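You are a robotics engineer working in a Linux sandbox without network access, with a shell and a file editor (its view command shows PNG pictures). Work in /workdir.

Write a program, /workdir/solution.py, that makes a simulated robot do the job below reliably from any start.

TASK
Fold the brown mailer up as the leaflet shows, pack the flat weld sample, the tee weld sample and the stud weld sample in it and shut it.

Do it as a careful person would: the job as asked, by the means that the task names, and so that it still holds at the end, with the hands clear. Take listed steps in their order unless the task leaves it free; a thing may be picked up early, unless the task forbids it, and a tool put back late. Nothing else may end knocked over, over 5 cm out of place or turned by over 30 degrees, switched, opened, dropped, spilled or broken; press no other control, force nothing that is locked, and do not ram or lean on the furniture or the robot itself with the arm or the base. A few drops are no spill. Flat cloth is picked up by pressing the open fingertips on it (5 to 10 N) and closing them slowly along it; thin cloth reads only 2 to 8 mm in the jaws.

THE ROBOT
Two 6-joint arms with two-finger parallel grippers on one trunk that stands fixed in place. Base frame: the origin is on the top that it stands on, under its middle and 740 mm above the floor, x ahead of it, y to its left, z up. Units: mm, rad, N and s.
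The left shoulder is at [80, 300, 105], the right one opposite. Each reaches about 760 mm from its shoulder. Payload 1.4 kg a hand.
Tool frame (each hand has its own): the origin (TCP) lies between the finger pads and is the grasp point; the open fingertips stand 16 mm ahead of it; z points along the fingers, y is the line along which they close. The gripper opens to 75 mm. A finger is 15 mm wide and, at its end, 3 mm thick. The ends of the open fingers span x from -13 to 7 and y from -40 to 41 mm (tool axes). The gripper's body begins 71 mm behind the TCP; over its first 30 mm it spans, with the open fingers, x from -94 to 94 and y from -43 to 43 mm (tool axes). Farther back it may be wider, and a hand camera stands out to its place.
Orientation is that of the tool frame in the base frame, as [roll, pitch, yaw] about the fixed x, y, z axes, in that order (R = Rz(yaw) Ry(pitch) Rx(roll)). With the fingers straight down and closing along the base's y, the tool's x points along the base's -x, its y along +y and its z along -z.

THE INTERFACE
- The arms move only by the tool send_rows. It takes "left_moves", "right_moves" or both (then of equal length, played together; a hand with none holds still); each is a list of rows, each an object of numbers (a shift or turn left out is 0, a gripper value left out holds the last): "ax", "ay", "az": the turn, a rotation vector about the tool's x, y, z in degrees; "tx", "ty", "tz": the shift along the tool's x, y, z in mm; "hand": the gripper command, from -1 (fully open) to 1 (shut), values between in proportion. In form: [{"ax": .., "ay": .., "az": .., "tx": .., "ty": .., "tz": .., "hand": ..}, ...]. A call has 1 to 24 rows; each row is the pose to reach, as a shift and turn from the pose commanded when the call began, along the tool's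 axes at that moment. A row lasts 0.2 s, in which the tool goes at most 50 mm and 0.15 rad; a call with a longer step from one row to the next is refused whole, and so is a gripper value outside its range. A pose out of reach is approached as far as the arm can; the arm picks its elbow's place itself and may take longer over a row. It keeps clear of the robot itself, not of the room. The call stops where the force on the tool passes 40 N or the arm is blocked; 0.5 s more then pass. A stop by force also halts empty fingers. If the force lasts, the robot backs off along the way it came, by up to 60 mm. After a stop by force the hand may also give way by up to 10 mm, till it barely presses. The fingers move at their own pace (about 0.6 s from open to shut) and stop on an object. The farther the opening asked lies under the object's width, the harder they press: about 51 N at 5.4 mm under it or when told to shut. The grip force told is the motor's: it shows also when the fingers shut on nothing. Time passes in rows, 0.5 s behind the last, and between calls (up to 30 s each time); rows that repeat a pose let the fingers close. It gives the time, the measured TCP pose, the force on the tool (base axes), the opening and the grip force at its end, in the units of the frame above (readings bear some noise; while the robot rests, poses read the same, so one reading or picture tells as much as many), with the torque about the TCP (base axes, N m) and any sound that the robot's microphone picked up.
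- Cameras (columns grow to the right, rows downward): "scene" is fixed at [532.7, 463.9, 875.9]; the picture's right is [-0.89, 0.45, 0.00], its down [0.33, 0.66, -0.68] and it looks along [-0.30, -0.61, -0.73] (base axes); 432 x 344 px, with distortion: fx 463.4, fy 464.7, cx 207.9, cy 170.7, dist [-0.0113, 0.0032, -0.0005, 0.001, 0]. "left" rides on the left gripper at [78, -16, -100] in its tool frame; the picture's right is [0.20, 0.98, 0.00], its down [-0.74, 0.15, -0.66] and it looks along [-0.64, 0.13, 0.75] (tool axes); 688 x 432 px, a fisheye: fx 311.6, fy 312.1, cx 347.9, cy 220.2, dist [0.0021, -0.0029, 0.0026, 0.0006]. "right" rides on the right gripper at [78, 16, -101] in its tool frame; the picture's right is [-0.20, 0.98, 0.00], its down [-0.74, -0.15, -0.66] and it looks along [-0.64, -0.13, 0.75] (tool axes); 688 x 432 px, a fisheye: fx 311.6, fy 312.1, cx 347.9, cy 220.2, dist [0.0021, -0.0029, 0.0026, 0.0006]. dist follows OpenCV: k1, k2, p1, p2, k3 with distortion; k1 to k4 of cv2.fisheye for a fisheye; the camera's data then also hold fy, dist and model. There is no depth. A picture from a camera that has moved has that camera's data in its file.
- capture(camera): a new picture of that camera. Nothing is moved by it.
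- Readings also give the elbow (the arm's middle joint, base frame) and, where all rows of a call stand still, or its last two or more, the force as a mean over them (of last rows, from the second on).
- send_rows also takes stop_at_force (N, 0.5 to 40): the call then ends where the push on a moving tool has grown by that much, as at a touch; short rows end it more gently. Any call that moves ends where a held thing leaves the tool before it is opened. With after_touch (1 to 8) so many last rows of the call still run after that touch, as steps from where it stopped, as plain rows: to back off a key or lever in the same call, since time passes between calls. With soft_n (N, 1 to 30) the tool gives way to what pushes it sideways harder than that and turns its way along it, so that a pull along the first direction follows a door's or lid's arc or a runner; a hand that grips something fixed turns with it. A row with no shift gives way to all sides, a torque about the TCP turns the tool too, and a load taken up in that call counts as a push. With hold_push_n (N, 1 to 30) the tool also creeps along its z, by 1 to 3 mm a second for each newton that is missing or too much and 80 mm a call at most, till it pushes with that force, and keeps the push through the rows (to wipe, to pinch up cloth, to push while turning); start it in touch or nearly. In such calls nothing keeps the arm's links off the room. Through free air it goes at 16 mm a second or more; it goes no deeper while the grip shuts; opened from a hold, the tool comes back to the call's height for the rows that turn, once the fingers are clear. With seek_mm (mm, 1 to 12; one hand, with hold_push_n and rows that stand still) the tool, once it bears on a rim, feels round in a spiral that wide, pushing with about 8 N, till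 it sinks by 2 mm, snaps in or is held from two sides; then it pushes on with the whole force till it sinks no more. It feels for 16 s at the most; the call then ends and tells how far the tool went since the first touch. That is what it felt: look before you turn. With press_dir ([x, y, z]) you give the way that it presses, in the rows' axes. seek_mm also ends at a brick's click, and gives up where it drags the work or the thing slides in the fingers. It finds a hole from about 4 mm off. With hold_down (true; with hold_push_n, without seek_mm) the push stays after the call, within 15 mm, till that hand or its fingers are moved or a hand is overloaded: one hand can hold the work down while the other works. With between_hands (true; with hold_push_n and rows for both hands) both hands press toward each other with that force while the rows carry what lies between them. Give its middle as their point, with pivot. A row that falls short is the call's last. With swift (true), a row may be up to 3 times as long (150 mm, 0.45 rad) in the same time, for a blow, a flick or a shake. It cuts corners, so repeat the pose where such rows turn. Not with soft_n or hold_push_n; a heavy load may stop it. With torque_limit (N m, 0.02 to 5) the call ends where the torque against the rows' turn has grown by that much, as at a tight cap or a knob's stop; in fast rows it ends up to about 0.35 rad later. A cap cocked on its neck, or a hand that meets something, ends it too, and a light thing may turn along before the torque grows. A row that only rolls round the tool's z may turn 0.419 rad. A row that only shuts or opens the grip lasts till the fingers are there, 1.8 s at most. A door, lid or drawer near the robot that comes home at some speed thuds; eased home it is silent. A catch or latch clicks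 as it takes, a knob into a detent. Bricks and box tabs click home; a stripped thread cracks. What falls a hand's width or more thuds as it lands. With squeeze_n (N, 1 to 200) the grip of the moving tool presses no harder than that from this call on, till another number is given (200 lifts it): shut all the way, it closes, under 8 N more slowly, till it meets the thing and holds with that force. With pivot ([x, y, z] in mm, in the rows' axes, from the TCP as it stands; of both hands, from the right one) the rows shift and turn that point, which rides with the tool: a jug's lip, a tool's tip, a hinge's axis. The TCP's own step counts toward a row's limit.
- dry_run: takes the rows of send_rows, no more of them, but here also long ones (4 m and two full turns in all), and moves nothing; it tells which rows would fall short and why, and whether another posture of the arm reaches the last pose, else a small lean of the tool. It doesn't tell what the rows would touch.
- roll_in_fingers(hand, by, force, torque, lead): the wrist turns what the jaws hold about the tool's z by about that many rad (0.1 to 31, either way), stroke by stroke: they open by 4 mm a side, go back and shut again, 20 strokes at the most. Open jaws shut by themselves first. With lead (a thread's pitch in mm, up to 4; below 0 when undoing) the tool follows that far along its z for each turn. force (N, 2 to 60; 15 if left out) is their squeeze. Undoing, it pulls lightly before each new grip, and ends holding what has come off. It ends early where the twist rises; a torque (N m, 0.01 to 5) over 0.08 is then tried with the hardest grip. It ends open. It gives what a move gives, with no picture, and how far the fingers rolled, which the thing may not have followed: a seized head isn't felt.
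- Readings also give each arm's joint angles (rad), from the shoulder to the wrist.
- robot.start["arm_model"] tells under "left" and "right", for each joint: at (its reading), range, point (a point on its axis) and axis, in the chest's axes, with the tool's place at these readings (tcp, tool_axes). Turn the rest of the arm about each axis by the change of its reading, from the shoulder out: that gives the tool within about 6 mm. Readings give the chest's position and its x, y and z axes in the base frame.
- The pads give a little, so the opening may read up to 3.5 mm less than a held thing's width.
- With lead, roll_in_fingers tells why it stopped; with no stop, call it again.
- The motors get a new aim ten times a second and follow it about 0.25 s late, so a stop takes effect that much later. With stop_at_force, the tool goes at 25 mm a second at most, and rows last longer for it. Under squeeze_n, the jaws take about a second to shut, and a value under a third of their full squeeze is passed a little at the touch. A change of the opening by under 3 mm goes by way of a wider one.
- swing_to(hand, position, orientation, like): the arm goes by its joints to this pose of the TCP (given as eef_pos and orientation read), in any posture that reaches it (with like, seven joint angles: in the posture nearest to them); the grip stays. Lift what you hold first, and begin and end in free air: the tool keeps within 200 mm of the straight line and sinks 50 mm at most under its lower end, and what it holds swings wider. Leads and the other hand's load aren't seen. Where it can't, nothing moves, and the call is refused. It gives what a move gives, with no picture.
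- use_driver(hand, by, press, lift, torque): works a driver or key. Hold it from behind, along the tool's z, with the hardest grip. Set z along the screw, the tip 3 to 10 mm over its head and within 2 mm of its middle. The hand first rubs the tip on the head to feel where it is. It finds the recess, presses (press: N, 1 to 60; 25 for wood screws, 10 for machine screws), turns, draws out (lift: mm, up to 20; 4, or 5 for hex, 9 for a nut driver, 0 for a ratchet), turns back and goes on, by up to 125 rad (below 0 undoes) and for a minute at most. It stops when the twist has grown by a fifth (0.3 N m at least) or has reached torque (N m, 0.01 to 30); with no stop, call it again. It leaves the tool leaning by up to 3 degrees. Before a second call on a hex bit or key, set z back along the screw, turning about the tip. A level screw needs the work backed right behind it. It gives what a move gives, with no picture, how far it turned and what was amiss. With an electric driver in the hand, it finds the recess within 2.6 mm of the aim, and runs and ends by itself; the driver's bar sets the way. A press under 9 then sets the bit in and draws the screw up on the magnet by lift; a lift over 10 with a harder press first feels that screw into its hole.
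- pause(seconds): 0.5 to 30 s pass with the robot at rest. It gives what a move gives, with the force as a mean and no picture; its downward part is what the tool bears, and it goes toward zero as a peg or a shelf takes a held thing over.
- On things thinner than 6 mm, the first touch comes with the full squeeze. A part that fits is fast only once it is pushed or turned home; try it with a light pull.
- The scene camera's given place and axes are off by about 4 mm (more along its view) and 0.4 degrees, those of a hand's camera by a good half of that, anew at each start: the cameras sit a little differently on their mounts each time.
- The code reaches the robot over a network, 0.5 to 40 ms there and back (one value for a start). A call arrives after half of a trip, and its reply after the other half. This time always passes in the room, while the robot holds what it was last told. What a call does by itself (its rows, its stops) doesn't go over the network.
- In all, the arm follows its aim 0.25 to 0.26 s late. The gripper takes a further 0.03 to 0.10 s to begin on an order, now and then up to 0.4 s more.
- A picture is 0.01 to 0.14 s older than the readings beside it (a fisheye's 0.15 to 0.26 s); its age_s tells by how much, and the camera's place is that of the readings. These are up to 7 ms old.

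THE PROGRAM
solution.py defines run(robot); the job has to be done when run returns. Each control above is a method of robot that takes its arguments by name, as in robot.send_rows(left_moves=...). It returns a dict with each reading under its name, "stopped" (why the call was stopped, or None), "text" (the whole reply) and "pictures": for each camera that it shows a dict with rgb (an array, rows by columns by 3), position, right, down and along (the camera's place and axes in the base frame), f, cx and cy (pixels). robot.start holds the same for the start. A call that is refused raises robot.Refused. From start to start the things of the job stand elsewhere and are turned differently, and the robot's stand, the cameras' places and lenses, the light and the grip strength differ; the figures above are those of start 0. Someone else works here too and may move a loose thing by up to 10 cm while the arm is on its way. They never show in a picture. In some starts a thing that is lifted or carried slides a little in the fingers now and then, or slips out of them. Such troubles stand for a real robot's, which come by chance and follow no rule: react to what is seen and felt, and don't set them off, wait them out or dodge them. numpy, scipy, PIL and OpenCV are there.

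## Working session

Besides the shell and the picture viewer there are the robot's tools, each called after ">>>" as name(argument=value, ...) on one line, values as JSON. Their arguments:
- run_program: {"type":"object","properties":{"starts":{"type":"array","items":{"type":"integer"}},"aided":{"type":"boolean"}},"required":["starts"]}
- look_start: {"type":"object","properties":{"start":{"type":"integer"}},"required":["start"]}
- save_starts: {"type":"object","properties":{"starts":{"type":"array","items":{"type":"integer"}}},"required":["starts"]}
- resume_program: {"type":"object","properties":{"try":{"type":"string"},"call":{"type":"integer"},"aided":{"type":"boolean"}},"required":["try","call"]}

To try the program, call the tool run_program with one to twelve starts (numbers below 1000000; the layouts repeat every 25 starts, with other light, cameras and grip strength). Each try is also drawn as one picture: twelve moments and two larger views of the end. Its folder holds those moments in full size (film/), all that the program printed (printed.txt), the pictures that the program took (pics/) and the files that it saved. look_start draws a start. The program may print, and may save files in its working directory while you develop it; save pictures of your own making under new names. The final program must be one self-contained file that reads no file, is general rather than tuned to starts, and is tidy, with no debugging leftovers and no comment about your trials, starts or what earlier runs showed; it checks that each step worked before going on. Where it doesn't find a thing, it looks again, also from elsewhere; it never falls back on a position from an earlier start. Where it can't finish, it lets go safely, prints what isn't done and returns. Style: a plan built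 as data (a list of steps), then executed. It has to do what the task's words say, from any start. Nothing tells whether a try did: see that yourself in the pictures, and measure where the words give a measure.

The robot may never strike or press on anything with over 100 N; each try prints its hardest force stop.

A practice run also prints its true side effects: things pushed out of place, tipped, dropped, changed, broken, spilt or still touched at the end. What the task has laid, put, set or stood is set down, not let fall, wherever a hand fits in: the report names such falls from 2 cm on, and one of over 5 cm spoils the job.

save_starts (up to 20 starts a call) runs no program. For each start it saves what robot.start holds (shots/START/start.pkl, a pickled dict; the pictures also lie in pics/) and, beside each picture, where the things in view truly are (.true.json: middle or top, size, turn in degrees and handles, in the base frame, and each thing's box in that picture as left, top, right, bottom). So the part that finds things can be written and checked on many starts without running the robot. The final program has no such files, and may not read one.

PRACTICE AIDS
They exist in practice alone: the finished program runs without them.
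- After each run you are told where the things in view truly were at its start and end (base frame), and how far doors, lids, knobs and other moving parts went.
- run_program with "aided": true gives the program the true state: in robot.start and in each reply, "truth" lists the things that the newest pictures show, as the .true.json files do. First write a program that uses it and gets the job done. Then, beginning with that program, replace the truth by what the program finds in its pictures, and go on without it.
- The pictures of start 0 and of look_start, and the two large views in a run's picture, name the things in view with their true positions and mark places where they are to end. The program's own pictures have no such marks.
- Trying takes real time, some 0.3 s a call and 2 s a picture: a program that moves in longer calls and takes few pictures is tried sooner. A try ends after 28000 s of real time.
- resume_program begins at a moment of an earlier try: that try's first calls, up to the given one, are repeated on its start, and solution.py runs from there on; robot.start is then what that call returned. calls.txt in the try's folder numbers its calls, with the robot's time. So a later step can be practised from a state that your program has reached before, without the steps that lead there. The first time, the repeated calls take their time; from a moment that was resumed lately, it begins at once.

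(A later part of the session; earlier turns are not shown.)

```bash
cd /workdir; cat src/e_z_samples.py; sed -n '1,250p' src/f_eyes.py
```

```text
# ---------------------------------------------------------------- the samples
# Sample frames: origin under the middle, x along the bar, the tee's stem or the stud's shank, z up.

def block(x0, x1, half_width, z0, z1):
    return np.array([(x, y, z) for x in (x0, x1) for y in (-half_width, half_width) for z in (z0, z1)], float)


def rod(x0, x1, radius, z):
    return np.array([(x, radius * cosd(a), z + radius * sind(a)) for x in (x0, x1) for a in range(0, 360, 36)])


SOLIDS = {"flat": [block(-50, 50, 15, 0, 16)],
          "tee": [block(-22, -12, 25, 0, 18), block(-12, 22, 5, 0, 18)],
          "stud": [block(-29, -21, 19, 0, 21), rod(-21, 21, 6.5, 10.5), rod(21, 29, 10.5, 10.5)]}
# name: (width in the jaws, weight in N, where along it the jaws take it)
SAMPLES = {"flat": (30, 3.7, 0), "tee": (10, 1.2, 9), "stud": (13, 0.9, 0)}
PERIOD = {"flat": 180, "tee": 360, "stud": 360}
FOOT = (62, 300), (42, 106)  # middle and half size of the plate that an arm stands on


class Plan:
    """A picture laid flat on the table: where the table can be seen, and where something grey lies on it."""

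    def __init__(self, view, camera, mailer, middle, half, cell, inside=False):
        self.eye, self.cell, steps = camera[:3, 3], cell, np.arange(-half, half + 1, cell)
        self.ground = np.stack(np.meshgrid(steps + middle[0], steps + middle[1], [0.0], indexing="ij"), -1)[:, :, 0]
        at = view.pixels(apply(inverse(camera), self.ground))
        rgb = view.sample(view.smooth, at)
        grey, warmth = rgb.mean(2), rgb[..., 0] - rgb[..., 2]
        tint = warmth / (rgb[..., 0] + rgb[..., 2] + 20)
        seen = (view.sample(np.ones_like(view.grey), at) > 0.99) & (np.linalg.norm(at - view.middle, axis=2) < 335)
        seen &= np.linalg.norm(self.ground - self.eye, axis=2) < 2.6 * self.eye[2]
        seen &= (np.abs(np.abs(self.ground[..., :2]) - FOOT[0]) > FOOT[1]).any(2) | (self.ground[..., 0] < 0)
        if inside:
            seen &= (np.abs(apply(inverse(mailer.frame), self.ground))[..., :2] < (84, 54)).all(2)
        points = self.ground[seen] + CARD * UP
        seen[seen] = ~shadowed(view.blockers + (0, 0, 0, 2.5), self.eye, points) & ~covered(mailer.panels, self.eye, points)
        warm = np.percentile(tint[seen], 75) if inside and seen.any() else view.warm
        self.seen, self.wood = seen, seen & (tint > warm - 0.07)
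        usual = [self.around(values) for values in (warmth, tint, grey)]
        self.light = grey / usual[2].clip(8)
        paler = (usual[1] - tint - 0.025) / 0.04
        paler = paler - 0.6 if inside else np.minimum(paler, (0.8 - warmth / usual[0].clip(8)) / 0.25)
        self.metal = np.float32(np.maximum(paler, (0.58 - self.light) / 0.14).clip(0, 1) * seen)
        self.odd = 0.4 * self.metal if inside else np.float32(np.where(seen, np.maximum(self.metal, ~self.wood), 0.5))
        self.inside = inside

    def around(self, values):
        """The mean of some values over the wood and card nearby."""
        n = int(120 / self.cell) | 1
        weights = np.float32(self.wood) + 1e-4
        return cv2.blur(values * weights, (n, n)) / cv2.blur(weights, (n, n))

    def blobs(self, most):
        """The middles of small grey things, the clearest first."""
        score = cv2.GaussianBlur(self.metal, (0, 0), 10 / self.cell) - cv2.GaussianBlur(self.odd, (0, 0), 36 / self.cell)
        peaks = (score > 0.14) & (score == cv2.dilate(score, np.ones((int(75 / self.cell),) * 2, np.uint8)))
        return self.ground[peaks][np.argsort(-score[peaks])[:most]]

    def blank_out(self, name, place):
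        """Leaves out a sample whose place is known."""
        shape = cv2.dilate(self.shape(name, np.array(place)), np.ones((3, 3), np.uint8))
        i, j = np.round((place[:2] - self.ground[0, 0, :2]) / self.cell).astype(int) - len(shape) // 2
        for image in (self.metal, self.odd):
            image[i:i + len(shape), j:j + len(shape)] *= 1 - shape

    def shape(self, name, place):
        """A sample's outline as the camera would show it, in a square about its place."""
        half, n = 76, int(76 / self.cell)
        mask = np.zeros((2 * n + 1, 2 * n + 1), np.uint8)
        for solid in SOLIDS[name]:
            rays = apply(planar(*place), solid) - self.eye
            flat = (self.eye - rays * self.eye[2] / rays[:, 2:])[:, :2] - place[:2]
            cv2.fillConvexPoly(mask, cv2.convexHull(np.int32(8 * (flat[:, ::-1] + half) / self.cell)), 1, shift=3)
        return mask

    def match(self, name, places):
        """Slides a sample's outlines over the plan. Gives how well the best one fits, and its place."""
        best, ones = [], [np.ones((int(2 * mm / self.cell) | 1,) * 2, np.uint8) for mm in (3, 12)]
        for place in places:
            inside = self.shape(name, np.array(place))
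            near, far = (cv2.dilate(inside, kernel) for kernel in ones)
            hit, stray = (cv2.matchTemplate(image, np.float32(mask), cv2.TM_CCORR)
                          for image, mask in ((self.metal, inside), (self.odd, 1.5 * far - near - 0.5 * inside)))
            fit, n = hit / (inside.sum() + stray), len(inside)
            i, j = np.unravel_index(fit.argmax(), fit.shape)
            light = np.percentile(self.light[i:i + n, j:j + n][inside > 0], 70)
            unlike = {"flat": light - 0.85, "tee": 0.6 - light, "stud": light - 0.65}[name] * (not self.inside)
            best.append((fit[i, j] - max(0, unlike), (*self.ground[i + n // 2, j + n // 2, :2], place[2])))
        return max(best)


def footprint(name, place, margin=0):
    """Points that cover a sample's place on the table."""
    x, y = np.abs(np.vstack(SOLIDS[name])[:, :2]).max(0) + margin
    return apply(planar(*place), [(a, b, 0) for a in np.linspace(-x, x, 7) for b in (-y, 0, y)])


def make_marks():
    """Points along the flat blank's edges: (panel, panel across the edge or -1, x, y, outward x, outward y)."""
    names, marks = list(PANELS), []
    shapes = [np.float32(PANELS[name][3]) for name in names]
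    for index, shape in enumerate(shapes):
        corners = shape if cv2.contourArea(shape, True) > 0 else shape[::-1]
        for a, b in zip(corners, np.roll(corners, -1, 0)):
            n, along = int(np.linalg.norm(b - a) / 5), unit(b - a)
            out = np.array([along[1], -along[0]])
            for point in (a + (b - a) * (i + 0.5) / n for i in range(n)):
                across = next((k for k, outline in enumerate(shapes) if k != index
                               and cv2.pointPolygonTest(outline, tuple(point + 3.5 * out), False) >= 0), -1)
                if across < 0 or PANELS[names[across]][0] != names[index]:
                    marks.append((index, across, *point, *out))
    return np.array(marks)


def outline(mailer):
    """Where the marks now are."""
    flat = np.c_[MARKS[:, 2:4], np.full(len(MARKS), CARD / 2), np.ones(len(MARKS))]
    return np.einsum("nij,nj->ni", mailer.panels[OWNER, :3], flat)


def covered(frames, eye, points):
    """Which points the mailer's panels, in these frames, hide from an eye."""
    hidden = np.zeros(len(points), bool)
    for name, flat in zip(PANELS, np.linalg.inv(frames)):
        start, ends = apply(flat, eye), apply(flat, points)
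        part = (CARD / 2 - start[2]) / (ends[:, 2] - start[2] + 1e-9)
        met = (start + part[:, None] * (ends - start))[:, :2]
        inside = (met @ HULLS[name][:, :2].T + HULLS[name][:, 2]).max(1) < 1.5
        hidden |= inside & (part > 0) & (part < 1) & (np.abs(ends[:, 2] - CARD / 2) > 2.5)
    return hidden


def shadowed(spheres, eye, points):
    """Which points these spheres hide from an eye."""
    middles = spheres[:, :3] - eye
    clear = np.linalg.norm(middles, axis=1) > spheres[:, 3] + 22
    lengths = np.linalg.norm(points - eye, axis=1)[:, None]
    reach = (points - eye) / lengths @ middles[clear].T
    miss = (middles[clear] ** 2).sum(1) - reach ** 2
    return ((reach > 0) & (reach < lengths) & (miss < (spheres[clear, 3] + 1.5) ** 2)).any(1)


def nudge(values):
    """A small shift (mm) and turn (degrees) as a frame."""
    return rigid(rotation(np.radians(values[3:])), values[:3])


def twist(point, axis):
    """Turn and shift at the origin for one degree about an axis."""
    return np.radians(np.r_[axis, np.cross(point, axis)])


def nudges(frame):
    """The twists that go with a nudge's six values in a frame."""
    axes = frame[:3, :3].T
    return np.vstack([np.c_[0 * axes, axes], [twist(frame[:3, 3], axis) for axis in axes]])


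MARKS = make_marks()
OWNER, ACROSS = MARKS[:, 0].astype(int), MARKS[:, 1].astype(int)
IS_CREASE = np.array([k >= 0 and PANELS[list(PANELS)[i]][0] == list(PANELS)[k] for i, k in zip(OWNER, ACROSS)])
HANGS_ON = np.array([[hinge in lineage(name) for hinge in HINGES] for name in PANELS])

# What the pictures tell, and how well it is known beforehand (mm, degrees).
UNKNOWNS = {"place": [30, 30, 8], "angles": [0.2] * len(HINGES), "scene": [4] * 3 + [0.4] * 3,
            "shake": [0.3] * 3 + [0.07] * 3}
for side in HANDS:
    UNKNOWNS |= {side: [2] * 3 + [0.25] * 3, side + " joints": [1, 1, 1, 2.7, 2.7, 2.7],
                 side + " play": [0.05, 0.05, 0.05, 0.2, 0.2, 0.2], side + " footing": [50] * 3 + [0.3, 0.4, 0.01]}
FOOTING_PITCH = -0.9
TABLE = (300, 0), 720  # middle and half size of the square that is searched for samples
ENDS = np.cumsum([len(spread) for spread in UNKNOWNS.values()])
PART = {name: np.arange(end - len(spread), end) for (name, spread), end in zip(UNKNOWNS.items(), ENDS)}


class Eyes:
    """A Kalman filter over the mailer's place and folds and the arms' and cameras' errors, fed by edges."""

    def __init__(self, rig):
        self.rig = rig
        self.state = np.zeros(ENDS[-1])
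        self.doubt = np.diag(np.concatenate(list(UNKNOWNS.values())) ** 2)
        self.posture = {hand: arm.joints for hand, arm in rig.arms.items()}
        self.random = np.random.default_rng(0)
        self.last, self.sightings, self.packed = None, {name: [] for name in SAMPLES}, {}
        self.table = np.zeros((2 * TABLE[1] // 5 + 1,) * 2)
        self.support = {}
        for hand, arm in rig.arms.items():
            self.state[PART[hand + " footing"][4]] = FOOTING_PITCH
            tcp, twists = self.tool(hand)
            self.measure(arm.tcp[:3, 3] - tcp[:3, 3], (np.cross(twists[:, :3], tcp[:3, 3]) + twists[:, 3:]).T, 1.5)
        self.tell_arms()

    @property
    def mailer(self):
        return Mailer(self.state[PART["place"]], dict(zip(HINGES, self.state[PART["angles"]])))

    def forget(self, indices, values, spreads):
        self.state[indices] = values
        self.doubt[indices, :] = self.doubt[:, indices] = 0
        self.doubt[indices, indices] = np.square(spreads)

    def measure(self, misses, moves, noise):
        """Takes in measurements, given how far the state misses them and how each unknown moves them."""
        gain = self.doubt @ moves.T @ np.linalg.inv(moves @ self.doubt @ moves.T + noise ** 2 * np.eye(len(misses)))
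        self.state += gain @ misses
        self.doubt -= gain @ moves @ self.doubt

    def expect(self, name, angle, spread=8):
        """A crease has been worked and should now stand at about this angle."""
        self.forget([PART["angles"][HINGES.index(name)]], angle, spread)

    def loosen(self, names, spread):
        """These creases may have given a little."""
        for index in (PART["angles"][HINGES.index(name)] for name in names):
            self.doubt[index, index] += spread ** 2

    def spread(self, name):
        index = PART["angles"][HINGES.index(name)]
        return np.sqrt(self.doubt[index, index])

    def disturb(self, mm=3, degrees=1.2):
        """The mailer has been touched, so it may have slid."""
        self.doubt[PART["place"], PART["place"]] += np.square([mm, mm, degrees])

    def carried(self, motion, mm=4, degrees=2):
        """The mailer has gone along with a hand."""
        frame, place = motion @ self.mailer.frame, self.mailer.place
        yaw = np.degrees(np.arctan2(frame[1, 0], frame[0, 0]))
        self.state[PART["place"]] = *frame[:2, 3], place[2] + wrap(yaw - place[2])
        self.disturb(mm, degrees)

    def tool(self, hand):
        """The tool's true frame, and how each unknown moves it."""
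        arm, twists = self.rig.arms[hand], np.zeros((len(self.state), 6))
        errors = np.radians(self.state[PART[hand + " joints"]] + self.state[PART[hand + " play"]])
        tcp, points, axes = arm.chain(arm.joints + errors + arm.sag(arm.joints))
        footing = nudge(self.state[PART[hand + " footing"]])
        twists[PART[hand + " joints"]] = twists[PART[hand + " play"]] = list(map(twist, apply(footing, points), axes))
        twists[PART[hand + " footing"]] = nudges(footing)
        return footing @ tcp, twists

    def camera(self, view, name):
        """The camera's true frame, and how each unknown moves it."""
        frame, twists = view.given, np.zeros((len(self.state), 6))
        if name in HANDS:
            tcp, twists = self.tool(name)
            frame = tcp @ inverse(self.rig.arms[name].tcp) @ frame
        frame = frame @ nudge(self.state[PART[name]] + self.state[PART["shake"]])
        twists[PART[name]] = twists[PART["shake"]] = nudges(frame)
        return frame, twists

    def edges(self, view, name, panels=np.ones(len(PANELS), bool)):
        """The mailer's edges that should show: points, their pixels and how the unknowns move these."""
        mailer, (camera, twists) = self.mailer, self.camera(view, name)
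        frames, eye = mailer.panels, camera[:3, 3]
        own, next_to = frames[OWNER], frames[ACROSS]
        flat = np.c_[MARKS[:, 2:4], np.full(len(MARKS), CARD / 2), np.ones(len(MARKS))]
        points, beside = (np.einsum("nij,nj->ni", f, flat)[:, :3] for f in (own, next_to))
        out, face = np.einsum("nij,nj->ni", own[:, :3, :2], MARKS[:, 4:]), own[:, :3, 2]
        along, sight = np.cross(face, out), eye - points
        front, next_front = (np.sign((sight * f[:, :3, 2]).sum(1))[:, None] for f in (own, next_to))
        bend = np.degrees(np.arccos((face * next_to[:, :3, 2]).sum(1).clip(-1, 1)))
        narrow = np.array([panel[:3] in ("top", "inn") for panel in PANELS])[OWNER]
        scored = IS_CREASE & (bend < 10) & (front[:, 0] > 0) & ~narrow
        folded = IS_CREASE & (bend > 30)
        cut = ~IS_CREASE & ((ACROSS < 0) | (np.linalg.norm(points - beside, axis=1) > 6))
        thick = cut & ((sight * out).sum(1) > 0)
        lift = np.where(folded[:, None], (front * face + next_front * next_to[:, :3, 2]) * 0.75, front * face)
        points = points + CARD / 2 * lift * ~thick[:, None]

        def pixels(p):
            return view.pixels(apply(inverse(camera), p))

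        at = pixels(points)
        flow = np.stack([pixels(points + step) - at for step in np.eye(3)], -1)
        tangent = np.einsum("nij,nj->ni", flow, along)
        scale = view.focus[0] / np.linalg.norm(sight, axis=1)
        normals = tangent[:, ::-1] * (1, -1) / np.linalg.norm(tangent, axis=1)[:, None]
        pull = np.einsum("ni,nij->nj", normals, flow)
        widths = thick * CARD * np.abs((pull * face).sum(1)) + scored * 6 * np.abs((pull * out).sum(1))
        shown = ((scored & (widths > 3) | folded | cut) & (view.sample(view.usable, at) > 0.9) & (points[:, 2] > -1)
                 & (np.linalg.norm(tangent, axis=1) > 0.35 * scale) & panels[OWNER])
        for side in "+-":
            if mailer.angles["top" + side] + mailer.angles["inner" + side] > 150:
                shown &= ~np.isin(OWNER, [list(PANELS).index(wall + " ear" + side) for wall in ("front", "back")])
                shown &= ~(cut & (OWNER == list(PANELS).index("inner" + side)))
        shown[shown] = ~covered(frames, eye, points[shown]) & ~shadowed(view.blockers, eye, points[shown])
        wrench = np.c_[np.cross(points, pull), pull]
        moves = -wrench @ twists.T
        moves[:, PART["place"]] = np.c_[pull[:, :2], wrench @ twist(mailer.frame[:3, 3], UP)]
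        creases = [mailer.crease(hinge) for hinge in HINGES]
        moves[:, PART["angles"]] = wrench @ np.array([twist(c[:3, 3], -c[:3, 1]) for c in creases]).T * HANGS_ON[OWNER]
        noise = np.hypot(0.7, scale * np.select([cut, scored], [0.4, 0.7], 1.2))
        return SimpleNamespace(**{key: value[shown] for key, value in dict(
            points=points, out=out, at=at, normals=normals, widths=widths, scored=scored, cut=cut, moves=moves,
            noise=noise, owner=OWNER).items()})

    @staticmethod
    def matches(view, edges, windows):
        """For each edge point the four strongest edges across it: their offsets in pixels and strengths."""
        offsets = np.arange(-windows.max() - 1, windows.max() + 1.1, 0.5)
        normals = edges.normals[:, None]
        line = edges.at[:, None] + normals * offsets[:, None]
        half = normals * np.maximum(edges.widths, 2)[:, None, None] / 2

        tangents = normals[..., ::-1] * (1, -1)

        def slope(pixels, blur):
            return sum(view.slope(pixels + k * tangents, normals, blur) for k in (-2, 0, 2)) / 3

        def band(fall, rise):
            return np.sqrt(np.maximum(-fall, 0) * np.maximum(rise, 0))

        step = np.abs(slope(line, 0.9)) / 0.1
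        score = band(slope(line - half, 2.5), slope(line + half, 2.5))
        flutes = np.sort([band(*(view.slope(line + side * 0.8 * half + k * tangents, normals, 0.9) for side in (-1, 1)))
                          for k in (-4, -2, 0, 2, 4)], axis=0)[-2] / np.where(edges.widths < 3, 0.07, 0.14)[:, None]
        thick = np.maximum(flutes, np.minimum(step, np.where(edges.widths < 3, 1.2, 0.5)[:, None]))
        strength = np.where(edges.scored[:, None], np.minimum(score / 0.022, 1 + score),
                            np.where(edges.widths[:, None] > 1, thick, step)) * view.sample(view.usable, line)
        peaks = (strength >= maximum_filter1d(strength, 7)) & (strength > 0.45) & (np.abs(offsets) < windows[:, None])
        best = np.argsort(-strength * peaks, axis=1)[:, :4]
        return offsets[best], np.take_along_axis(np.minimum(strength, 1.3) / 1.3 * peaks, best, 1)

    def roughly(self, view, name, prior, share):
        """Draws many guesses at the unknowns and closes in on those that put most edges on edges."""
        edges = self.edges(view, name)
        values, vectors = np.linalg.eigh(self.doubt)
        root = vectors * np.sqrt(values.clip(1e-9))
        _, sizes, ways = np.linalg.svd(edges.moves @ root, full_matrices=False)
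        ways = ways[:max(1, (sizes > 5).sum())].T
        effect = np.float32(edges.moves @ root @ ways)
        lead = ways.T @ np.linalg.solve(root, self.state - prior)
        offsets, strengths = map(np.float32, self.matches(
            view, edges, (3 * share * np.linalg.norm(effect, axis=1) + 4).clip(0, 70)))
        guesses = self.random.normal(0, 1.2 * share, (2500, ways.shape[1]))
        for _ in range(7):
            moved = np.float32(guesses) @ effect.T
            blur = np.maximum(0.3 * moved.std(0), 1.5)
            fit = np.max([s / (1 + ((moved - o) / blur) ** 2) for o, s in zip(offsets.T, strengths.T)], 0)
            order = np.argsort(((guesses + lead) ** 2).sum(1) - fit.sum(1))[:40]
            best = guesses[order]
            guesses = best[self.random.integers(0, 40, 900) * self.random.integers(1, 41, 900) // 40]
            guesses = guesses + self.random.normal(0, 0.6 / np.sqrt(40), (900, 40)) @ (best - best.mean(0))
```

```bash
cd /workdir; sed -n '250,460p' src/f_eyes.py; cat dev/devtail.py; cat dev/mk2 dev/fake2 dev/L dev/s
```

```text
            guesses = guesses + self.random.normal(0, 0.6 / np.sqrt(40), (900, 40)) @ (best - best.mean(0))
        self.state += root @ ways @ best[:10].mean(0)

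    def swing(self, view, name, hinge, prior):
        """Tries a crease at all its likely angles and keeps the one that puts most edges on edges."""
        index, spread = PART["angles"][HINGES.index(hinge)], self.spread(hinge)
        loose = [k for k, h in enumerate(HINGES) if self.spread(h) > 4 and h not in lineage(hinge)]
        counted = HANGS_ON[:, HINGES.index(hinge)] & ~HANGS_ON[:, loose].any(1)
        best = []
        for angle in prior[index] + np.arange(-3.5 * spread, 3.5 * spread, 2.5):
            self.state[index] = angle
            edges = self.edges(view, name, counted)
            support = -((angle - prior[index]) / spread) ** 2 / 2
            if len(edges.at):
                offsets, strengths = self.matches(view, edges, 3 * edges.noise + 1)
                support += np.sum((strengths / (1 + (offsets / (2 * edges.noise[:, None])) ** 2)).max(1) - 0.3)
            best.append((support, angle))
        self.state[index] = max(best)[1]

    def finely(self, view, name, prior, window):
        """One robust least-squares step. Gives the edges, which of them were found, and the new doubt."""
        edges = self.edges(view, name)
        offsets, strengths = self.matches(view, edges, window * edges.noise + 1)
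        nearest = (strengths / (1 + (offsets / window) ** 2)).argmax(1)[:, None]
        offsets, strengths = (np.take_along_axis(a, nearest, 1)[:, 0] for a in (offsets, strengths))
        known, step = np.linalg.inv(self.doubt), np.zeros(len(prior))
        for slack in (window / 2, window / 3, 1):
            misses = (offsets - edges.moves @ step) / edges.noise
            weights = strengths / (1 + (misses / slack) ** 2) ** 2
            share = np.bincount(edges.owner, np.abs(misses) + 9 * (strengths == 0) < 2 * slack)[edges.owner]
            weights *= (share > 0.45 * np.bincount(edges.owner)[edges.owner] + 2) / (2 * edges.noise) ** 2
            doubt = np.linalg.inv(known + edges.moves.T * weights @ edges.moves)
            step = doubt @ (edges.moves.T @ (weights * offsets) + known @ (prior - self.state))
        self.state += step
        return edges, (strengths > 0) & (np.abs(misses) < 1.5), (doubt + doubt.T) / 2

    def fit(self, view, name, prior, share=1.0):
        """Fits the mailer to a picture. Gives False, and is back at the prior, where it doesn't match."""
        loose = [hinge for hinge in HINGES if self.spread(hinge) > 4]
        stages = [(self.roughly, prior, share), (self.roughly, prior, 0.35 * share)]
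        stages += [(self.swing, hinge, prior) for hinge in loose]
        for stage, *values in stages + [(self.finely, prior, window) for window in (5, 3, 2.5)]:
            if len(self.edges(view, name).at) < 30:
                self.state = prior
                return False
            result = stage(view, name, *values)
        edges, found, doubt = result
        self.support = {panel: (found[edges.owner == k].sum(), (edges.owner == k).sum())
                        for k, panel in enumerate(PANELS)}
        if np.average(found, weights=1 + 2 * edges.cut) < 0.66:
            self.state = prior
            return False
        self.doubt = doubt
        return True

    def search(self, view, name, mm, degrees):
        """Looks for the mailer far from where it was, in a plan view of the picture."""
        camera, mailer, cell = self.camera(view, name)[0], self.mailer, 3
        points = outline(mailer)
        along = np.einsum("nij,nj->ni", mailer.panels[OWNER, :3, :2], MARKS[:, :3:-1] * (-1, 1))
        use = ((ACROSS < 0) | IS_CREASE & (points[:, 2] > 20)) & (np.abs(along[:, 2]) < 0.3)
        use &= ~covered(mailer.panels, camera[:3, 3], points)
        arms, along, layers = (points - mailer.frame[:3, 3])[use], along[use], np.round(points[use, 2] / 12)
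        n, margin = mm // cell, 310 // cell
        steps = np.arange(-n - margin, n + margin + 1) * cell
        ground = np.stack(np.meshgrid(steps + mailer.place[0], steps + mailer.place[1], indexing="ij"), -1)
        maps = {}
        for layer in np.unique(layers):
            plane = np.dstack([ground, np.full(ground.shape[:2], 12 * layer + 2)])
            at = view.pixels(apply(inverse(camera), plane))
            level = cv2.GaussianBlur(view.sample(view.level, at), (0, 0), 0.9)
            usable = cv2.erode(view.sample(view.usable, at), np.ones((5, 5), np.uint8))
            dx, dy = np.gradient(level)
            for k in range(12):
                across, lengthwise = (np.abs(dx * cosd(15 * k + a) + dy * sind(15 * k + a)) for a in (90, 0))
                edge = np.float32(np.minimum((across - lengthwise) / 0.04, 1).clip(0) * usable)
                edge = cv2.dilate(edge, np.ones((3, 3), np.uint8))
                maps[layer, k] = edge - cv2.blur(edge, (15, 15))
        best = []
        for yaw in np.arange(-degrees, degrees + 1, 3):
            cells = np.round(apply(turn(UP, yaw), arms)[:, :2] / cell).astype(int) + margin
            bins = np.round((np.degrees(np.arctan2(along[:, 1], along[:, 0])) + yaw) / 15).astype(int) % 12
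            score = sum(maps[layer, k][i:i + 2 * n + 1, j:j + 2 * n + 1]
                        for (i, j), layer, k in list(zip(cells, layers, bins))[::2])
            i, j = np.unravel_index(score.argmax(), score.shape)
            best.append((score.max(), (i - n) * cell, (j - n) * cell, yaw))
        return mailer.place + max(best)[1:]

    def locate(self, view, name, mm, degrees):
        """Fits the mailer to a picture after a wide search. A small shift is put down to the camera."""
        state, doubt = self.state.copy(), self.doubt.copy()
        place = self.search(view, name, mm, degrees)
        self.state[PART["place"]] = place
        moves = self.edges(view, name).moves
        seen = moves @ (self.state - state)
        step = np.linalg.solve(np.linalg.inv(doubt) + moves.T @ moves / 900, moves.T @ seen / 900)
        if step @ np.linalg.solve(doubt, step) + np.sum((seen - moves @ step) ** 2) / 900 < (50 if self.unaimed(name) else 16):
            self.state, prior = state + step, state
        else:
            self.forget(PART["place"], place, [30, 30, 8])
            prior = self.state.copy()
        if self.fit(view, name, prior, 0.5 if self.unaimed(name) else 0.25):
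            return True
        self.state, self.doubt = state, doubt
        return False

    def unaimed(self, name):
        return name in HANDS and np.trace(self.doubt[np.ix_(*[PART[name + " joints"]] * 2)]) > 18

    def see_fingers(self, view, hand):
        """Learns from the open fingertips' pixels how the camera sits on its hand."""
        arm = self.rig.arms[hand]
        for sign in (-1, 1):
            tip = apply(inverse(view.given) @ arm.tcp, (6.5, sign * (arm.width / 2 + 1.5), 15.5))
            mount = self.state[PART[hand]]
            at = [view.pixels(apply(inverse(nudge(mount + step)), tip)) for step in np.vstack([np.zeros(6), np.eye(6)])]
            seen = view.fingertip(at[0])
            if seen is not None:
                moves = np.zeros((2, len(self.state)))
                moves[:, PART[hand]] = (at[1:] - at[0]).T
                self.measure(seen - at[0], moves, 0.7)

    def age(self, name):
        """Lets the passing errors fade as the arm moves, and the folded creases creep."""
        self.forget(PART["shake"], 0, UNKNOWNS["shake"])
        bent = PART["angles"][np.abs(self.state[PART["angles"]]) > 3]
        self.doubt[bent, bent] += 1
        if name in HANDS:
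            joints, play = self.rig.arms[name].joints, PART[name + " play"]
            kept = np.exp(-np.linalg.norm(joints - self.posture[name]) / 0.8)
            self.posture[name] = joints
            self.state[play] *= kept
            self.doubt[play, :] *= kept
            self.doubt[:, play] *= kept
            self.doubt[play, play] += (1 - kept ** 2) * np.square(UNKNOWNS[name + " play"])

    def tell_arms(self):
        self.rig.mailer = self.mailer
        for hand, arm in self.rig.arms.items():
            before = arm.tip()
            arm.offsets = np.radians(self.state[PART[hand + " joints"]] + self.state[PART[hand + " play"]])
            arm.footing = nudge(self.state[PART[hand + " footing"]])
            arm.goal = arm.tip() @ inverse(before) @ arm.goal

    def take(self, name):
        self.rig.wait(0.5)
        self.age(name)
        return View(self.rig.robot.capture(camera=name)["pictures"][name], self.rig.spheres())

    def look(self, name):
        """Takes a picture and fits the mailer to it. Gives whether that worked."""
        view = self.take(name)
        seen = not self.unaimed(name) and self.fit(view, name, self.state.copy()) or self.locate(view, name, 120, 30)
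        self.tell_arms()
        self.last = view, self.camera(view, name)[0]
        return seen

    def glance(self, name):
        """Takes a picture for the samples alone."""
        view = self.take(name)
        self.tell_arms()
        self.last = view, self.camera(view, name)[0]

    def plan(self, middle, half, cell, inside=False):
        return Plan(*self.last, self.mailer, middle, half, cell, inside)

    def samples_in(self, plan):
        """The samples that a plan of the last picture shows, as {name: (fit, place)}."""
        found = {}
        for x, y, _ in plan.blobs(5):
            rough = self.plan((x, y), 110, 2)
            fit, place, name = max((*rough.match(name, [(x, y, yaw) for yaw in range(0, PERIOD[name], 15)]), name)
                                   for name in SAMPLES)
            if fit > 0.45:
                fit, place = self.plan(place, 84, 1).match(name, [np.add(place, (0, 0, a)) for a in range(-10, 11, 2)])
                found[name] = max((fit, place), found.get(name, (0,)))
        return found

    def note_table(self):
        """Notes the samples and the free table in the last picture."""
        plan = self.plan(*TABLE, 5)
        self.table += plan.seen * np.where(plan.odd < 0.3, 1, -1)
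        for name, sighting in self.samples_in(plan).items():
            self.sightings[name].append(sighting)

    def sample(self, name):
        """Where one clear sighting, or several that agree, put a sample; else None."""
        seen = self.sightings[name]
        weight, _, place = max([(sum(f - 0.45 for f, p in seen if np.hypot(*np.subtract(p, place)[:2]) < 30), fit, place)
                                for fit, place in seen], default=(0, 0, None))
        return place if weight > 0.3 else None

    def sample_inside(self, name):
        """Where in the mailer's frame the last picture shows a sample on its floor; else None."""
        x, y, yaw = self.mailer.place
        plan = self.plan((x, y), 170, 2, True)
        for known in set(self.packed) - {name}:
            plan.blank_out(known, self.on_table(self.packed[known]))
        fit, place = plan.match(name, [(x, y, yaw + a) for a in range(0, PERIOD[name], 10)])
        return (*apply(inverse(self.mailer.frame), (*place[:2], 0))[:2], place[2] - yaw) if fit > 0.45 else None

    def on_table(self, place):
        """A place in the mailer's frame, as one on the table."""
        return np.r_[apply(self.mailer.frame, (*place[:2], 0))[:2], place[2] + self.mailer.place[2]]

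    def free(self, points):
        """How far points of the table are from anything that wasn't seen to be bare table."""
        i, j = np.moveaxis(np.round((points[..., :2] - TABLE[0] + TABLE[1]) / 5).astype(int), -1, 0)
        return 5 * cv2.distanceTransform(np.uint8(self.table > 0), cv2.DIST_L2, 3)[i, j]

# ================= DEV =================
import pickle, os
np.set_printoptions(suppress=True, precision=1, linewidth=200)
LOG=open('log.txt','w')
def print(*a): LOG.write(' '.join(str(x) for x in a)+'\n'); LOG.flush()
NAMES={'front wall':'front','back wall':'back','lid':'lid','tuck flap':'tuck'}
for _s,_n in(('+','right'),('-','left')): NAMES.update({f'{_n} lid wing':'wing'+_s,f'{_n} back ear':'back ear'+_s,f'{_n} front ear':'front ear'+_s,f'{_n} outer wall':'outer'+_s,f'{_n} wall top':'top'+_s,f'{_n} inner wall':'inner'+_s})
CAL={3:dict(right=[0.37,-0.35,1.4,-0.36,0.23,0.03],left=[-1.03,1.58,-1.44,4.2,3.87,0.97])}
class Dev: truth=Mailer(); things={}; seen=set(); shots=[]; marks=[]; calls=0; clock=0; shown={}; V=1; tilt=0; z=2
def note_truth(r):
    if 'truth' not in r: return
    Dev.seen=set()
    place,angles=Dev.truth.place,Dev.truth.angles
    for t in r['truth']:
        n=t['name'].replace('brown mailer ',''); Dev.things[n]=t
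        if n in NAMES: angles[NAMES[n]]=t['now']; Dev.seen.add(NAMES[n])
        if n=='brown mailer': place=np.array([*t['centre'][:2],t['yaw']],float); Dev.tilt=t['tilt']; Dev.z=t['centre'][2]; Dev.seen.add('floor')
    Dev.truth=Mailer(place,angles)
def changes():
    out=[]; p=Dev.truth.place; o=Dev.shown.get('p')
    if o is None or np.hypot(*(p-o)[:2])>1.5 or abs(p[2]-o[2])>1.5: Dev.shown['p']=p.copy(); out.append('M%d,%d,%d'%tuple(p))
    if Dev.tilt>1 or Dev.z>3: out.append(f't{Dev.tilt}z{Dev.z:.0f}')
    for n,a in Dev.truth.angles.items():
        if abs(a-Dev.shown.get(n,0))>1.9: Dev.shown[n]=a; out.append(f"{n.replace('front ear','fe').replace('back ear','be')}={a:.0f}")
    for n in('flat','tee','stud'):
        t=Dev.things.get(n+' weld sample')
        if t:
            c=np.array(t['centre']); k=apply(inverse(Dev.truth.frame),c); inside=max(abs(k[0])-80,abs(k[1])-52)<0; c=k if inside else c
            if np.linalg.norm(c-Dev.shown.setdefault(n,c))>3: Dev.shown[n]=c; out.append('%s%s%s/%d/t%d'%(n,'@' if inside else ':',I(c),wrap(t['yaw']-inside*p[2]),t['tilt']))
    return ' '.join(out)
def I(v): return ','.join('%d'%round(x) for x in v)
_take=Rig.take
def take(s,r):
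    Dev.reply=r; Dev.calls+=1; Dev.clock=r['clock']; note_truth(r); n=len(s.sounds); _take(s,r)
    odd=[(k,v) for k,v in r.items() if not k.startswith(('left_','right_','chest','clock','text','stopped','truth','pictures','stops so')) and 'allow a turn' not in k]
    if odd: print('  ',odd)
    return r
Rig.take=take
_send=Rig.send
def send(s,hand,frames,width=None,**o):
    a=s.arms[hand]; g=a.goal; stop=_send(s,hand,frames,width,**o); M=inverse(Dev.truth.frame); c=changes()
    gap=clearance(s.arms['left'].spheres(),s.arms['right'].spheres())
    if Dev.V>1 or c or stop or gap<10: print(Dev.calls,hand[0],I(apply(M,g[:3,3])),'e',I(M[:3,:3]@(a.tip()[:3,3]-g[:3,3])),'F',I(M[:3,:3]@a.force),'w%.1f'%a.width,c,'GAP%d'%gap if gap<10 else '',('STOP '+stop[:90]) if stop else '')
    return stop
Rig.send=send
_wait=Rig.wait
def wait(s,t): _wait(s,t); c=changes(); c and print(Dev.calls,'wait',c)
Rig.wait=wait
def mark(job,label):
    rig=job.rig; label and print('==',Dev.calls,label,'t=%.0f'%Dev.clock)
    Dev.marks.append(dict(calls=Dev.calls,clock=Dev.clock,label=label,arms={h:dict(a.__dict__) for h,a in rig.arms.items()},push=dict(rig.push),eyes={k:v for k,v in job.eyes.__dict__.items() if k not in('rig','last')},job={k:v for k,v in job.__dict__.items() if k not in('rig','eyes')},truth=(Dev.truth.place.copy(),dict(Dev.truth.angles)),things=dict(Dev.things)))
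    Dev.marks[-1]=pickle.loads(pickle.dumps(Dev.marks[-1])); pickle.dump(Dev.marks,open('marks.pkl','wb'))
def begin(robot,run=None):
    import glob
    if run: robot.start.setdefault('arm_model',pickle.load(open('/workdir/shots/%d/start.pkl'%(int(run.split('start')[1])%25),'rb'))['arm_model'])
    note_truth(robot.start); job=Dev.job=Job(robot)
    if run:
        m=[m for m in pickle.load(open(f'/workdir/runs/{run}/marks.pkl','rb')) if m['clock']<robot.start['clock']+.3][-1]
        for h,a in job.rig.arms.items(): a.__dict__.update(m['arms'][h])
        job.rig.push=m['push']; job.eyes.__dict__.update(m['eyes']); job.__dict__.update(m['job']); Dev.calls=m['calls']; Dev.truth=Mailer(*m['truth']); Dev.things=m['things']; note_truth(robot.start); Dev.clock=m['clock']; changes(); job.rig.mailer=job.mailer
    return job
def do(job,steps):
    try:
        for s in steps: getattr(job,s[0])(*s[1:]); mark(job,s[:3])
    except Trouble as e: print('TROUBLE',e); mark(job,'trouble')
_recover=Job.recover
def recover(s,c): print('TROUBLE recover'); mark(s,None); _recover(s,c); mark(s,'recovered')
Job.recover=recover
def plan(job,first=0,last=99):
    for k,step in list(enumerate(PLAN))[first:last]:
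        try: ok=carry_out(job,*step)
        except Exception:
            import traceback; print('TROUBLE CRASH',traceback.format_exc()); ok=False
        if not ok: mark(job,'GAVE UP %d'%k); return False
        mark(job,'%d %s'%(k,step[0]))
    return True
_in=Eyes.samples_in
def samples_in(s,p):
    f=_in(s,p); out=''
    for n,(fit,pl) in f.items():
        k=Dev.things.get(n+' weld sample')
        out+=' %s %.2f'%(n,fit)+(' d'+I([pl[0]-k['centre'][0],pl[1]-k['centre'][1],wrap(pl[2]-k['yaw']-(90 if n=='tee' else 0),PERIOD[n])]) if k else '')
    print(Dev.calls,'samples',out); return f
Eyes.samples_in=samples_in
def etake(s,cam):
    rig=s.rig; rig.wait(0.5); s.age(cam); r=rig.robot.capture(camera=cam); Dev.calls+=1; note_truth(r); v=View(r['pictures'][cam],rig.spheres())
    Dev.shots.append(dict(call=Dev.calls,cam=cam,pic={k:v for k,v in r['pictures'][cam].items() if k!='rgb'},q={h:a.joints.copy() for h,a in rig.arms.items()},w={h:a.width for h,a in rig.arms.items()},truth=(Dev.truth.place.copy(),dict(Dev.truth.angles)),seen=set(Dev.seen),things=dict(Dev.things),prior=(s.state.copy(),s.doubt.copy())))
    pickle.dump(Dev.shots,open('shots.pkl','wb')); return v
Eyes.take=etake
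_look=Eyes.look
def look(s,cam,*a,**k):
    ok=_look(s,cam,*a,**k); m=s.mailer; T=Dev.truth; Dev.shots[-1]['post']=(s.state.copy(),ok)
    bad=' '.join('%s:%.0f/%.0f'%(n,m.angles[n],T.angles[n]) for n in HINGES if n in Dev.seen and abs(m.angles[n]-T.angles[n])>2.5)
    d=m.place-T.place; d[2]=wrap(d[2])
    print(Dev.calls,'look',cam[0],'' if ok else 'FAILED','%d/%d'%tuple(np.sum(list(s.support.values()) or [(0,0)],0)),'d',I(d),bad,changes()); mark(Dev.job,None); return ok
Eyes.look=look

def which(robot): 
    S=[pickle.load(open('/workdir/shots/%d/start.pkl'%n,'rb')) for n in range(25)]
    return min(range(25),key=lambda n:sum(np.abs(np.subtract(S[n][k],robot.start[k])).sum() for k in('left_eef_pos','right_eef_pos')))

def replay(job,step,n=1):
    """the first n calls of a step were already made in the resumed try"""
    rig=job.rig; real=rig.robot; left=[n]
    class Stub:
        def send_rows(s,**k):
            if not left[0]: raise StopIteration
            left[0]-=1; return real.start
    rig.robot=Stub()
    try: getattr(job,step[0])(*step[1:])
    except StopIteration: pass
    rig.robot=real
    for a in rig.arms.values(): a.goal=a.tip(a.solve(a.commanded,a.joints)[0]); print('# sync',np.round(apart(a.commanded,a.tcp),1))

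import time
_route=Rig.route
def route(s,hand,last,over,width):
    t=time.process_time(); w=_route(s,hand,last,over,width); t=time.process_time()-t
    o=np.vstack([POLE,s.arms[other(hand)].spheres()]); m=min(s.margin(hand,q,width,o) for q in w)
    if t>1.5 or m<8: print('# route',hand[0],len(w),'rows margin %d, %.1fs'%(m,t))
    return w
Rig.route=route
#!/bin/bash
# mk2 [cheat] < experiment : solution.py = src + dev tail + experiment
cd /workdir; cat src/[a-y]_*.py dev/devtail.py $([ -n "$1" ] && echo dev/cheat.py) - > solution.py; python3 -m py_compile solution.py
#!/usr/bin/env python3
# fake2 start [run call]: offline pass of solution.py with a perfect robot and blind eyes; prints margins per step
import sys,os,pickle,json,glob,numpy as np
os.makedirs('/tmp/fake',exist_ok=True); os.chdir('/tmp/fake')
G={'__name__':'x'}; exec(compile(open('/workdir/solution.py').read(),'solution.py','exec'),G); globals().update({k:v for k,v in G.items() if k not in('print','__name__')})
n=int(sys.argv[1]); st=pickle.load(open(f'/workdir/shots/{n%25}/start.pkl','rb')); T={}
for f in glob.glob(f'/workdir/shots/{n%25}/pics/*.true.json'):
    t=json.load(open(f)); T.update({x['name']:x for x in (t if isinstance(t,list) else t['things'])})
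st['truth']=list(T.values())
class R:
    Refused=Exception
    def __init__(s):
        s.start=st; s.a={h:Arm(st,h) for h in HANDS}; s.clock=0; s.pics=0; s.reset()
        if len(sys.argv)>2:
            m=[m for m in pickle.load(open(glob.glob(f'/workdir/runs/{sys.argv[2]}*/marks.pkl')[0],'rb')) if m['calls']==int(sys.argv[3])][-1]
            for h in HANDS: s.a[h].__dict__.update(m['arms'][h])
            s.clock=m['clock']; s.start=dict(st,**s.reply()); s.start.pop('truth')
    def reset(s): s.w=dict(gap=999,pole=999,table=999,short=0)
    def reply(s):
        r=dict(clock=s.clock,stopped=None,text='')
        for h,a in s.a.items():
            q=np.zeros(7); q[JOINTS]=a.joints; t=a.chain(a.joints)[0]
            r.update({h+'_eef_pos':t[:3,3],h+'_orientation':Rotation.from_matrix(t[:3,:3]).as_euler('xyz'),h+'_joint angles':q,h+'_width':a.width,h+'_contact_force':np.zeros(3),h+'_wrist_torque':np.zeros(3),h+'_finger_force':50*(a.width<=MINW[0]+.01 and a.width>1)})
        return r
    def send_rows(s,left_moves=None,right_moves=None,**o):
        M={h:m for h,m in(('left',left_moves),('right',right_moves)) if m}; c0={h:s.a[h].commanded for h in M}
        for i in range(len(list(M.values())[0])):
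            for h in M:
                a=s.a[h]; m=M[h][i]; t=c0[h]@rigid(rotation(np.radians([m['ax'],m['ay'],m['az']])),[m['tx'],m['ty'],m['tz']]); d=apart(a.commanded,t); assert d[0]<=50 and d[1]<8.59,d
                a.commanded=t; q=a.solve(t,a.joints)[0]; a.joints=np.clip(q,a.range[:,0],a.range[:,1]); s.w['short']=max(s.w['short'],np.degrees(abs(q-a.joints).max()))
                if 'hand' in m: a.width=max(MINW[0]*(a.width>=MINW[0]),37.5*(1-m['hand']))+(9 if 14==o.get('squeeze_n') else 0)
                a.offsets=JOB[0].rig.arms[h].offsets; S=a.spheres(); s.w['pole']=min(s.w['pole'],clearance(S,POLE)); Z=S[:-2][S[:-2,3]>7]; s.w['table']=min(s.w['table'],(Z[:,2]-Z[:,3]).min())
            s.w['gap']=min(s.w['gap'],clearance(s.a['left'].spheres(),s.a['right'].spheres())); s.clock+=.2
        s.clock+=.5; return s.reply()
    def pause(s,seconds): s.clock+=seconds; return s.reply()
    def capture(s,camera): s.pics+=1; return dict(pictures=st['pictures'])
MINW=[2.5]
def withw(name,w):
    f=getattr(Job,name,None)
    def g(*a):
        MINW[0]=w; r=f(*a); MINW[0]=2.5; return r
    if f: setattr(Job,name,g)
withw('roll_in',9); withw('pinch_side',9)
_pick=Job.pick
def pick(s,hand,name): MINW[0]=SAMPLES[name][0]-1; return _pick(s,hand,name)
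Job.pick=pick
_sd=Job.set_down
def sd(s,hand,name,goal):
    _sd(s,hand,name,goal); MINW[0]=2.5
Job.set_down=sd
def places(s):
    out={}
    for k in SAMPLES:
        t=T.get(k+' weld sample',dict(centre=[150,600],yaw=0)); out[k]=(1,s.sample(k) or (*t['centre'][:2],t['yaw']+(90 if k=='tee' else 0)))
    return out
Eyes.samples_in=lambda s,p:places(s); Eyes.plan=lambda *a:None; Eyes.glance=lambda *a:None; Eyes.sample_inside=lambda s,k:None
def note(s):
    s.table[:]=-1; s.table[(-100+420)//5:(320+420)//5,(-700+720)//5:((435 if n%25 in(11,17,23) else 700)+720)//5]=1
    s.table[(15+420)//5:(110+420)//5,(190+720)//5:(410+720)//5]=-1
    for k,v in places(s).items(): s.sightings[k]=[v]
Eyes.note_table=note; Eyes.unaimed=lambda *a:False
_seat=Job.seat
def seat(s,*a): _seat(s,*a); s.rig.sounds.append('click')
Job.seat=seat
_cw=Job.curl_wing
def cw(s,h,side): _cw(s,h,side); s.eyes.expect('wing'+side,89,1); s.eyes.tell_arms()
Job.curl_wing=cw
_ex=Eyes.expect
Eyes.expect=lambda s,k,a,sp=8:_ex(s,k,90 if (k,a)==('lid',70) else a,sp)
JOB=[]; _init=Job.__init__
def init(s,r): _init(s,r); JOB.append(s)
Job.__init__=init; r=R()
def look(s,cam,*a,**k): r.pics+=1; Dev.truth=s.mailer; s.tell_arms(); return True
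def locate(s,*a): s.state[:3]=Dev.truth.place; return True
Eyes.look=look; Eyes.locate=locate; Eyes.fit=lambda *a:True
_prise=Job.prise
Job.prise=lambda *a:_prise(*a)*0+(20 if a[4]<4 else 36)
if len(sys.argv)==2: Eyes.see_fingers=lambda *a:None
_mark=G['mark']
def mark(job,label): print(Dev.calls,label,'t=%.0f pics=%d'%(r.clock,r.pics),{k:round(v) for k,v in r.w.items()}); r.reset()
G['mark']=mark; G['print']=lambda *a:print(*a) if str(a[0]).startswith(('TROU','#','Try')) else None
G['FAKE']=1; G['run'](r)
#!/bin/bash
# L run start from to [width]
awk -v a=$3 -v b=$4 '{n=($1=="=="?$2:$1)+0; if(n>0)c=n} c>=a&&c<=b' /workdir/runs/$1_start$2/log.txt | sed 's/  */ /g' | grep -vE "^[0-9]+ wait t[0-9]+z[0-9]+$" | cut -c1-${5:-130}
#!/bin/bash
# s [pattern-from] : summary of the newest runs, and the tail of each log
n=$(ls /workdir/runs | tail -1 | cut -c1-3)
for d in /workdir/runs/${n}_*; do echo "--- $(basename $d)"; if [ -n "$1" ]; then tail -$1 $d/log.txt | sed 's/  */ /g' | cut -c1-150; else grep -E "^==|TROUB|STOP|FAILED|GAP" $d/log.txt | sed 's/  */ /g'| cut -c1-120; fi; tail -6 $d/printed.txt; done
```

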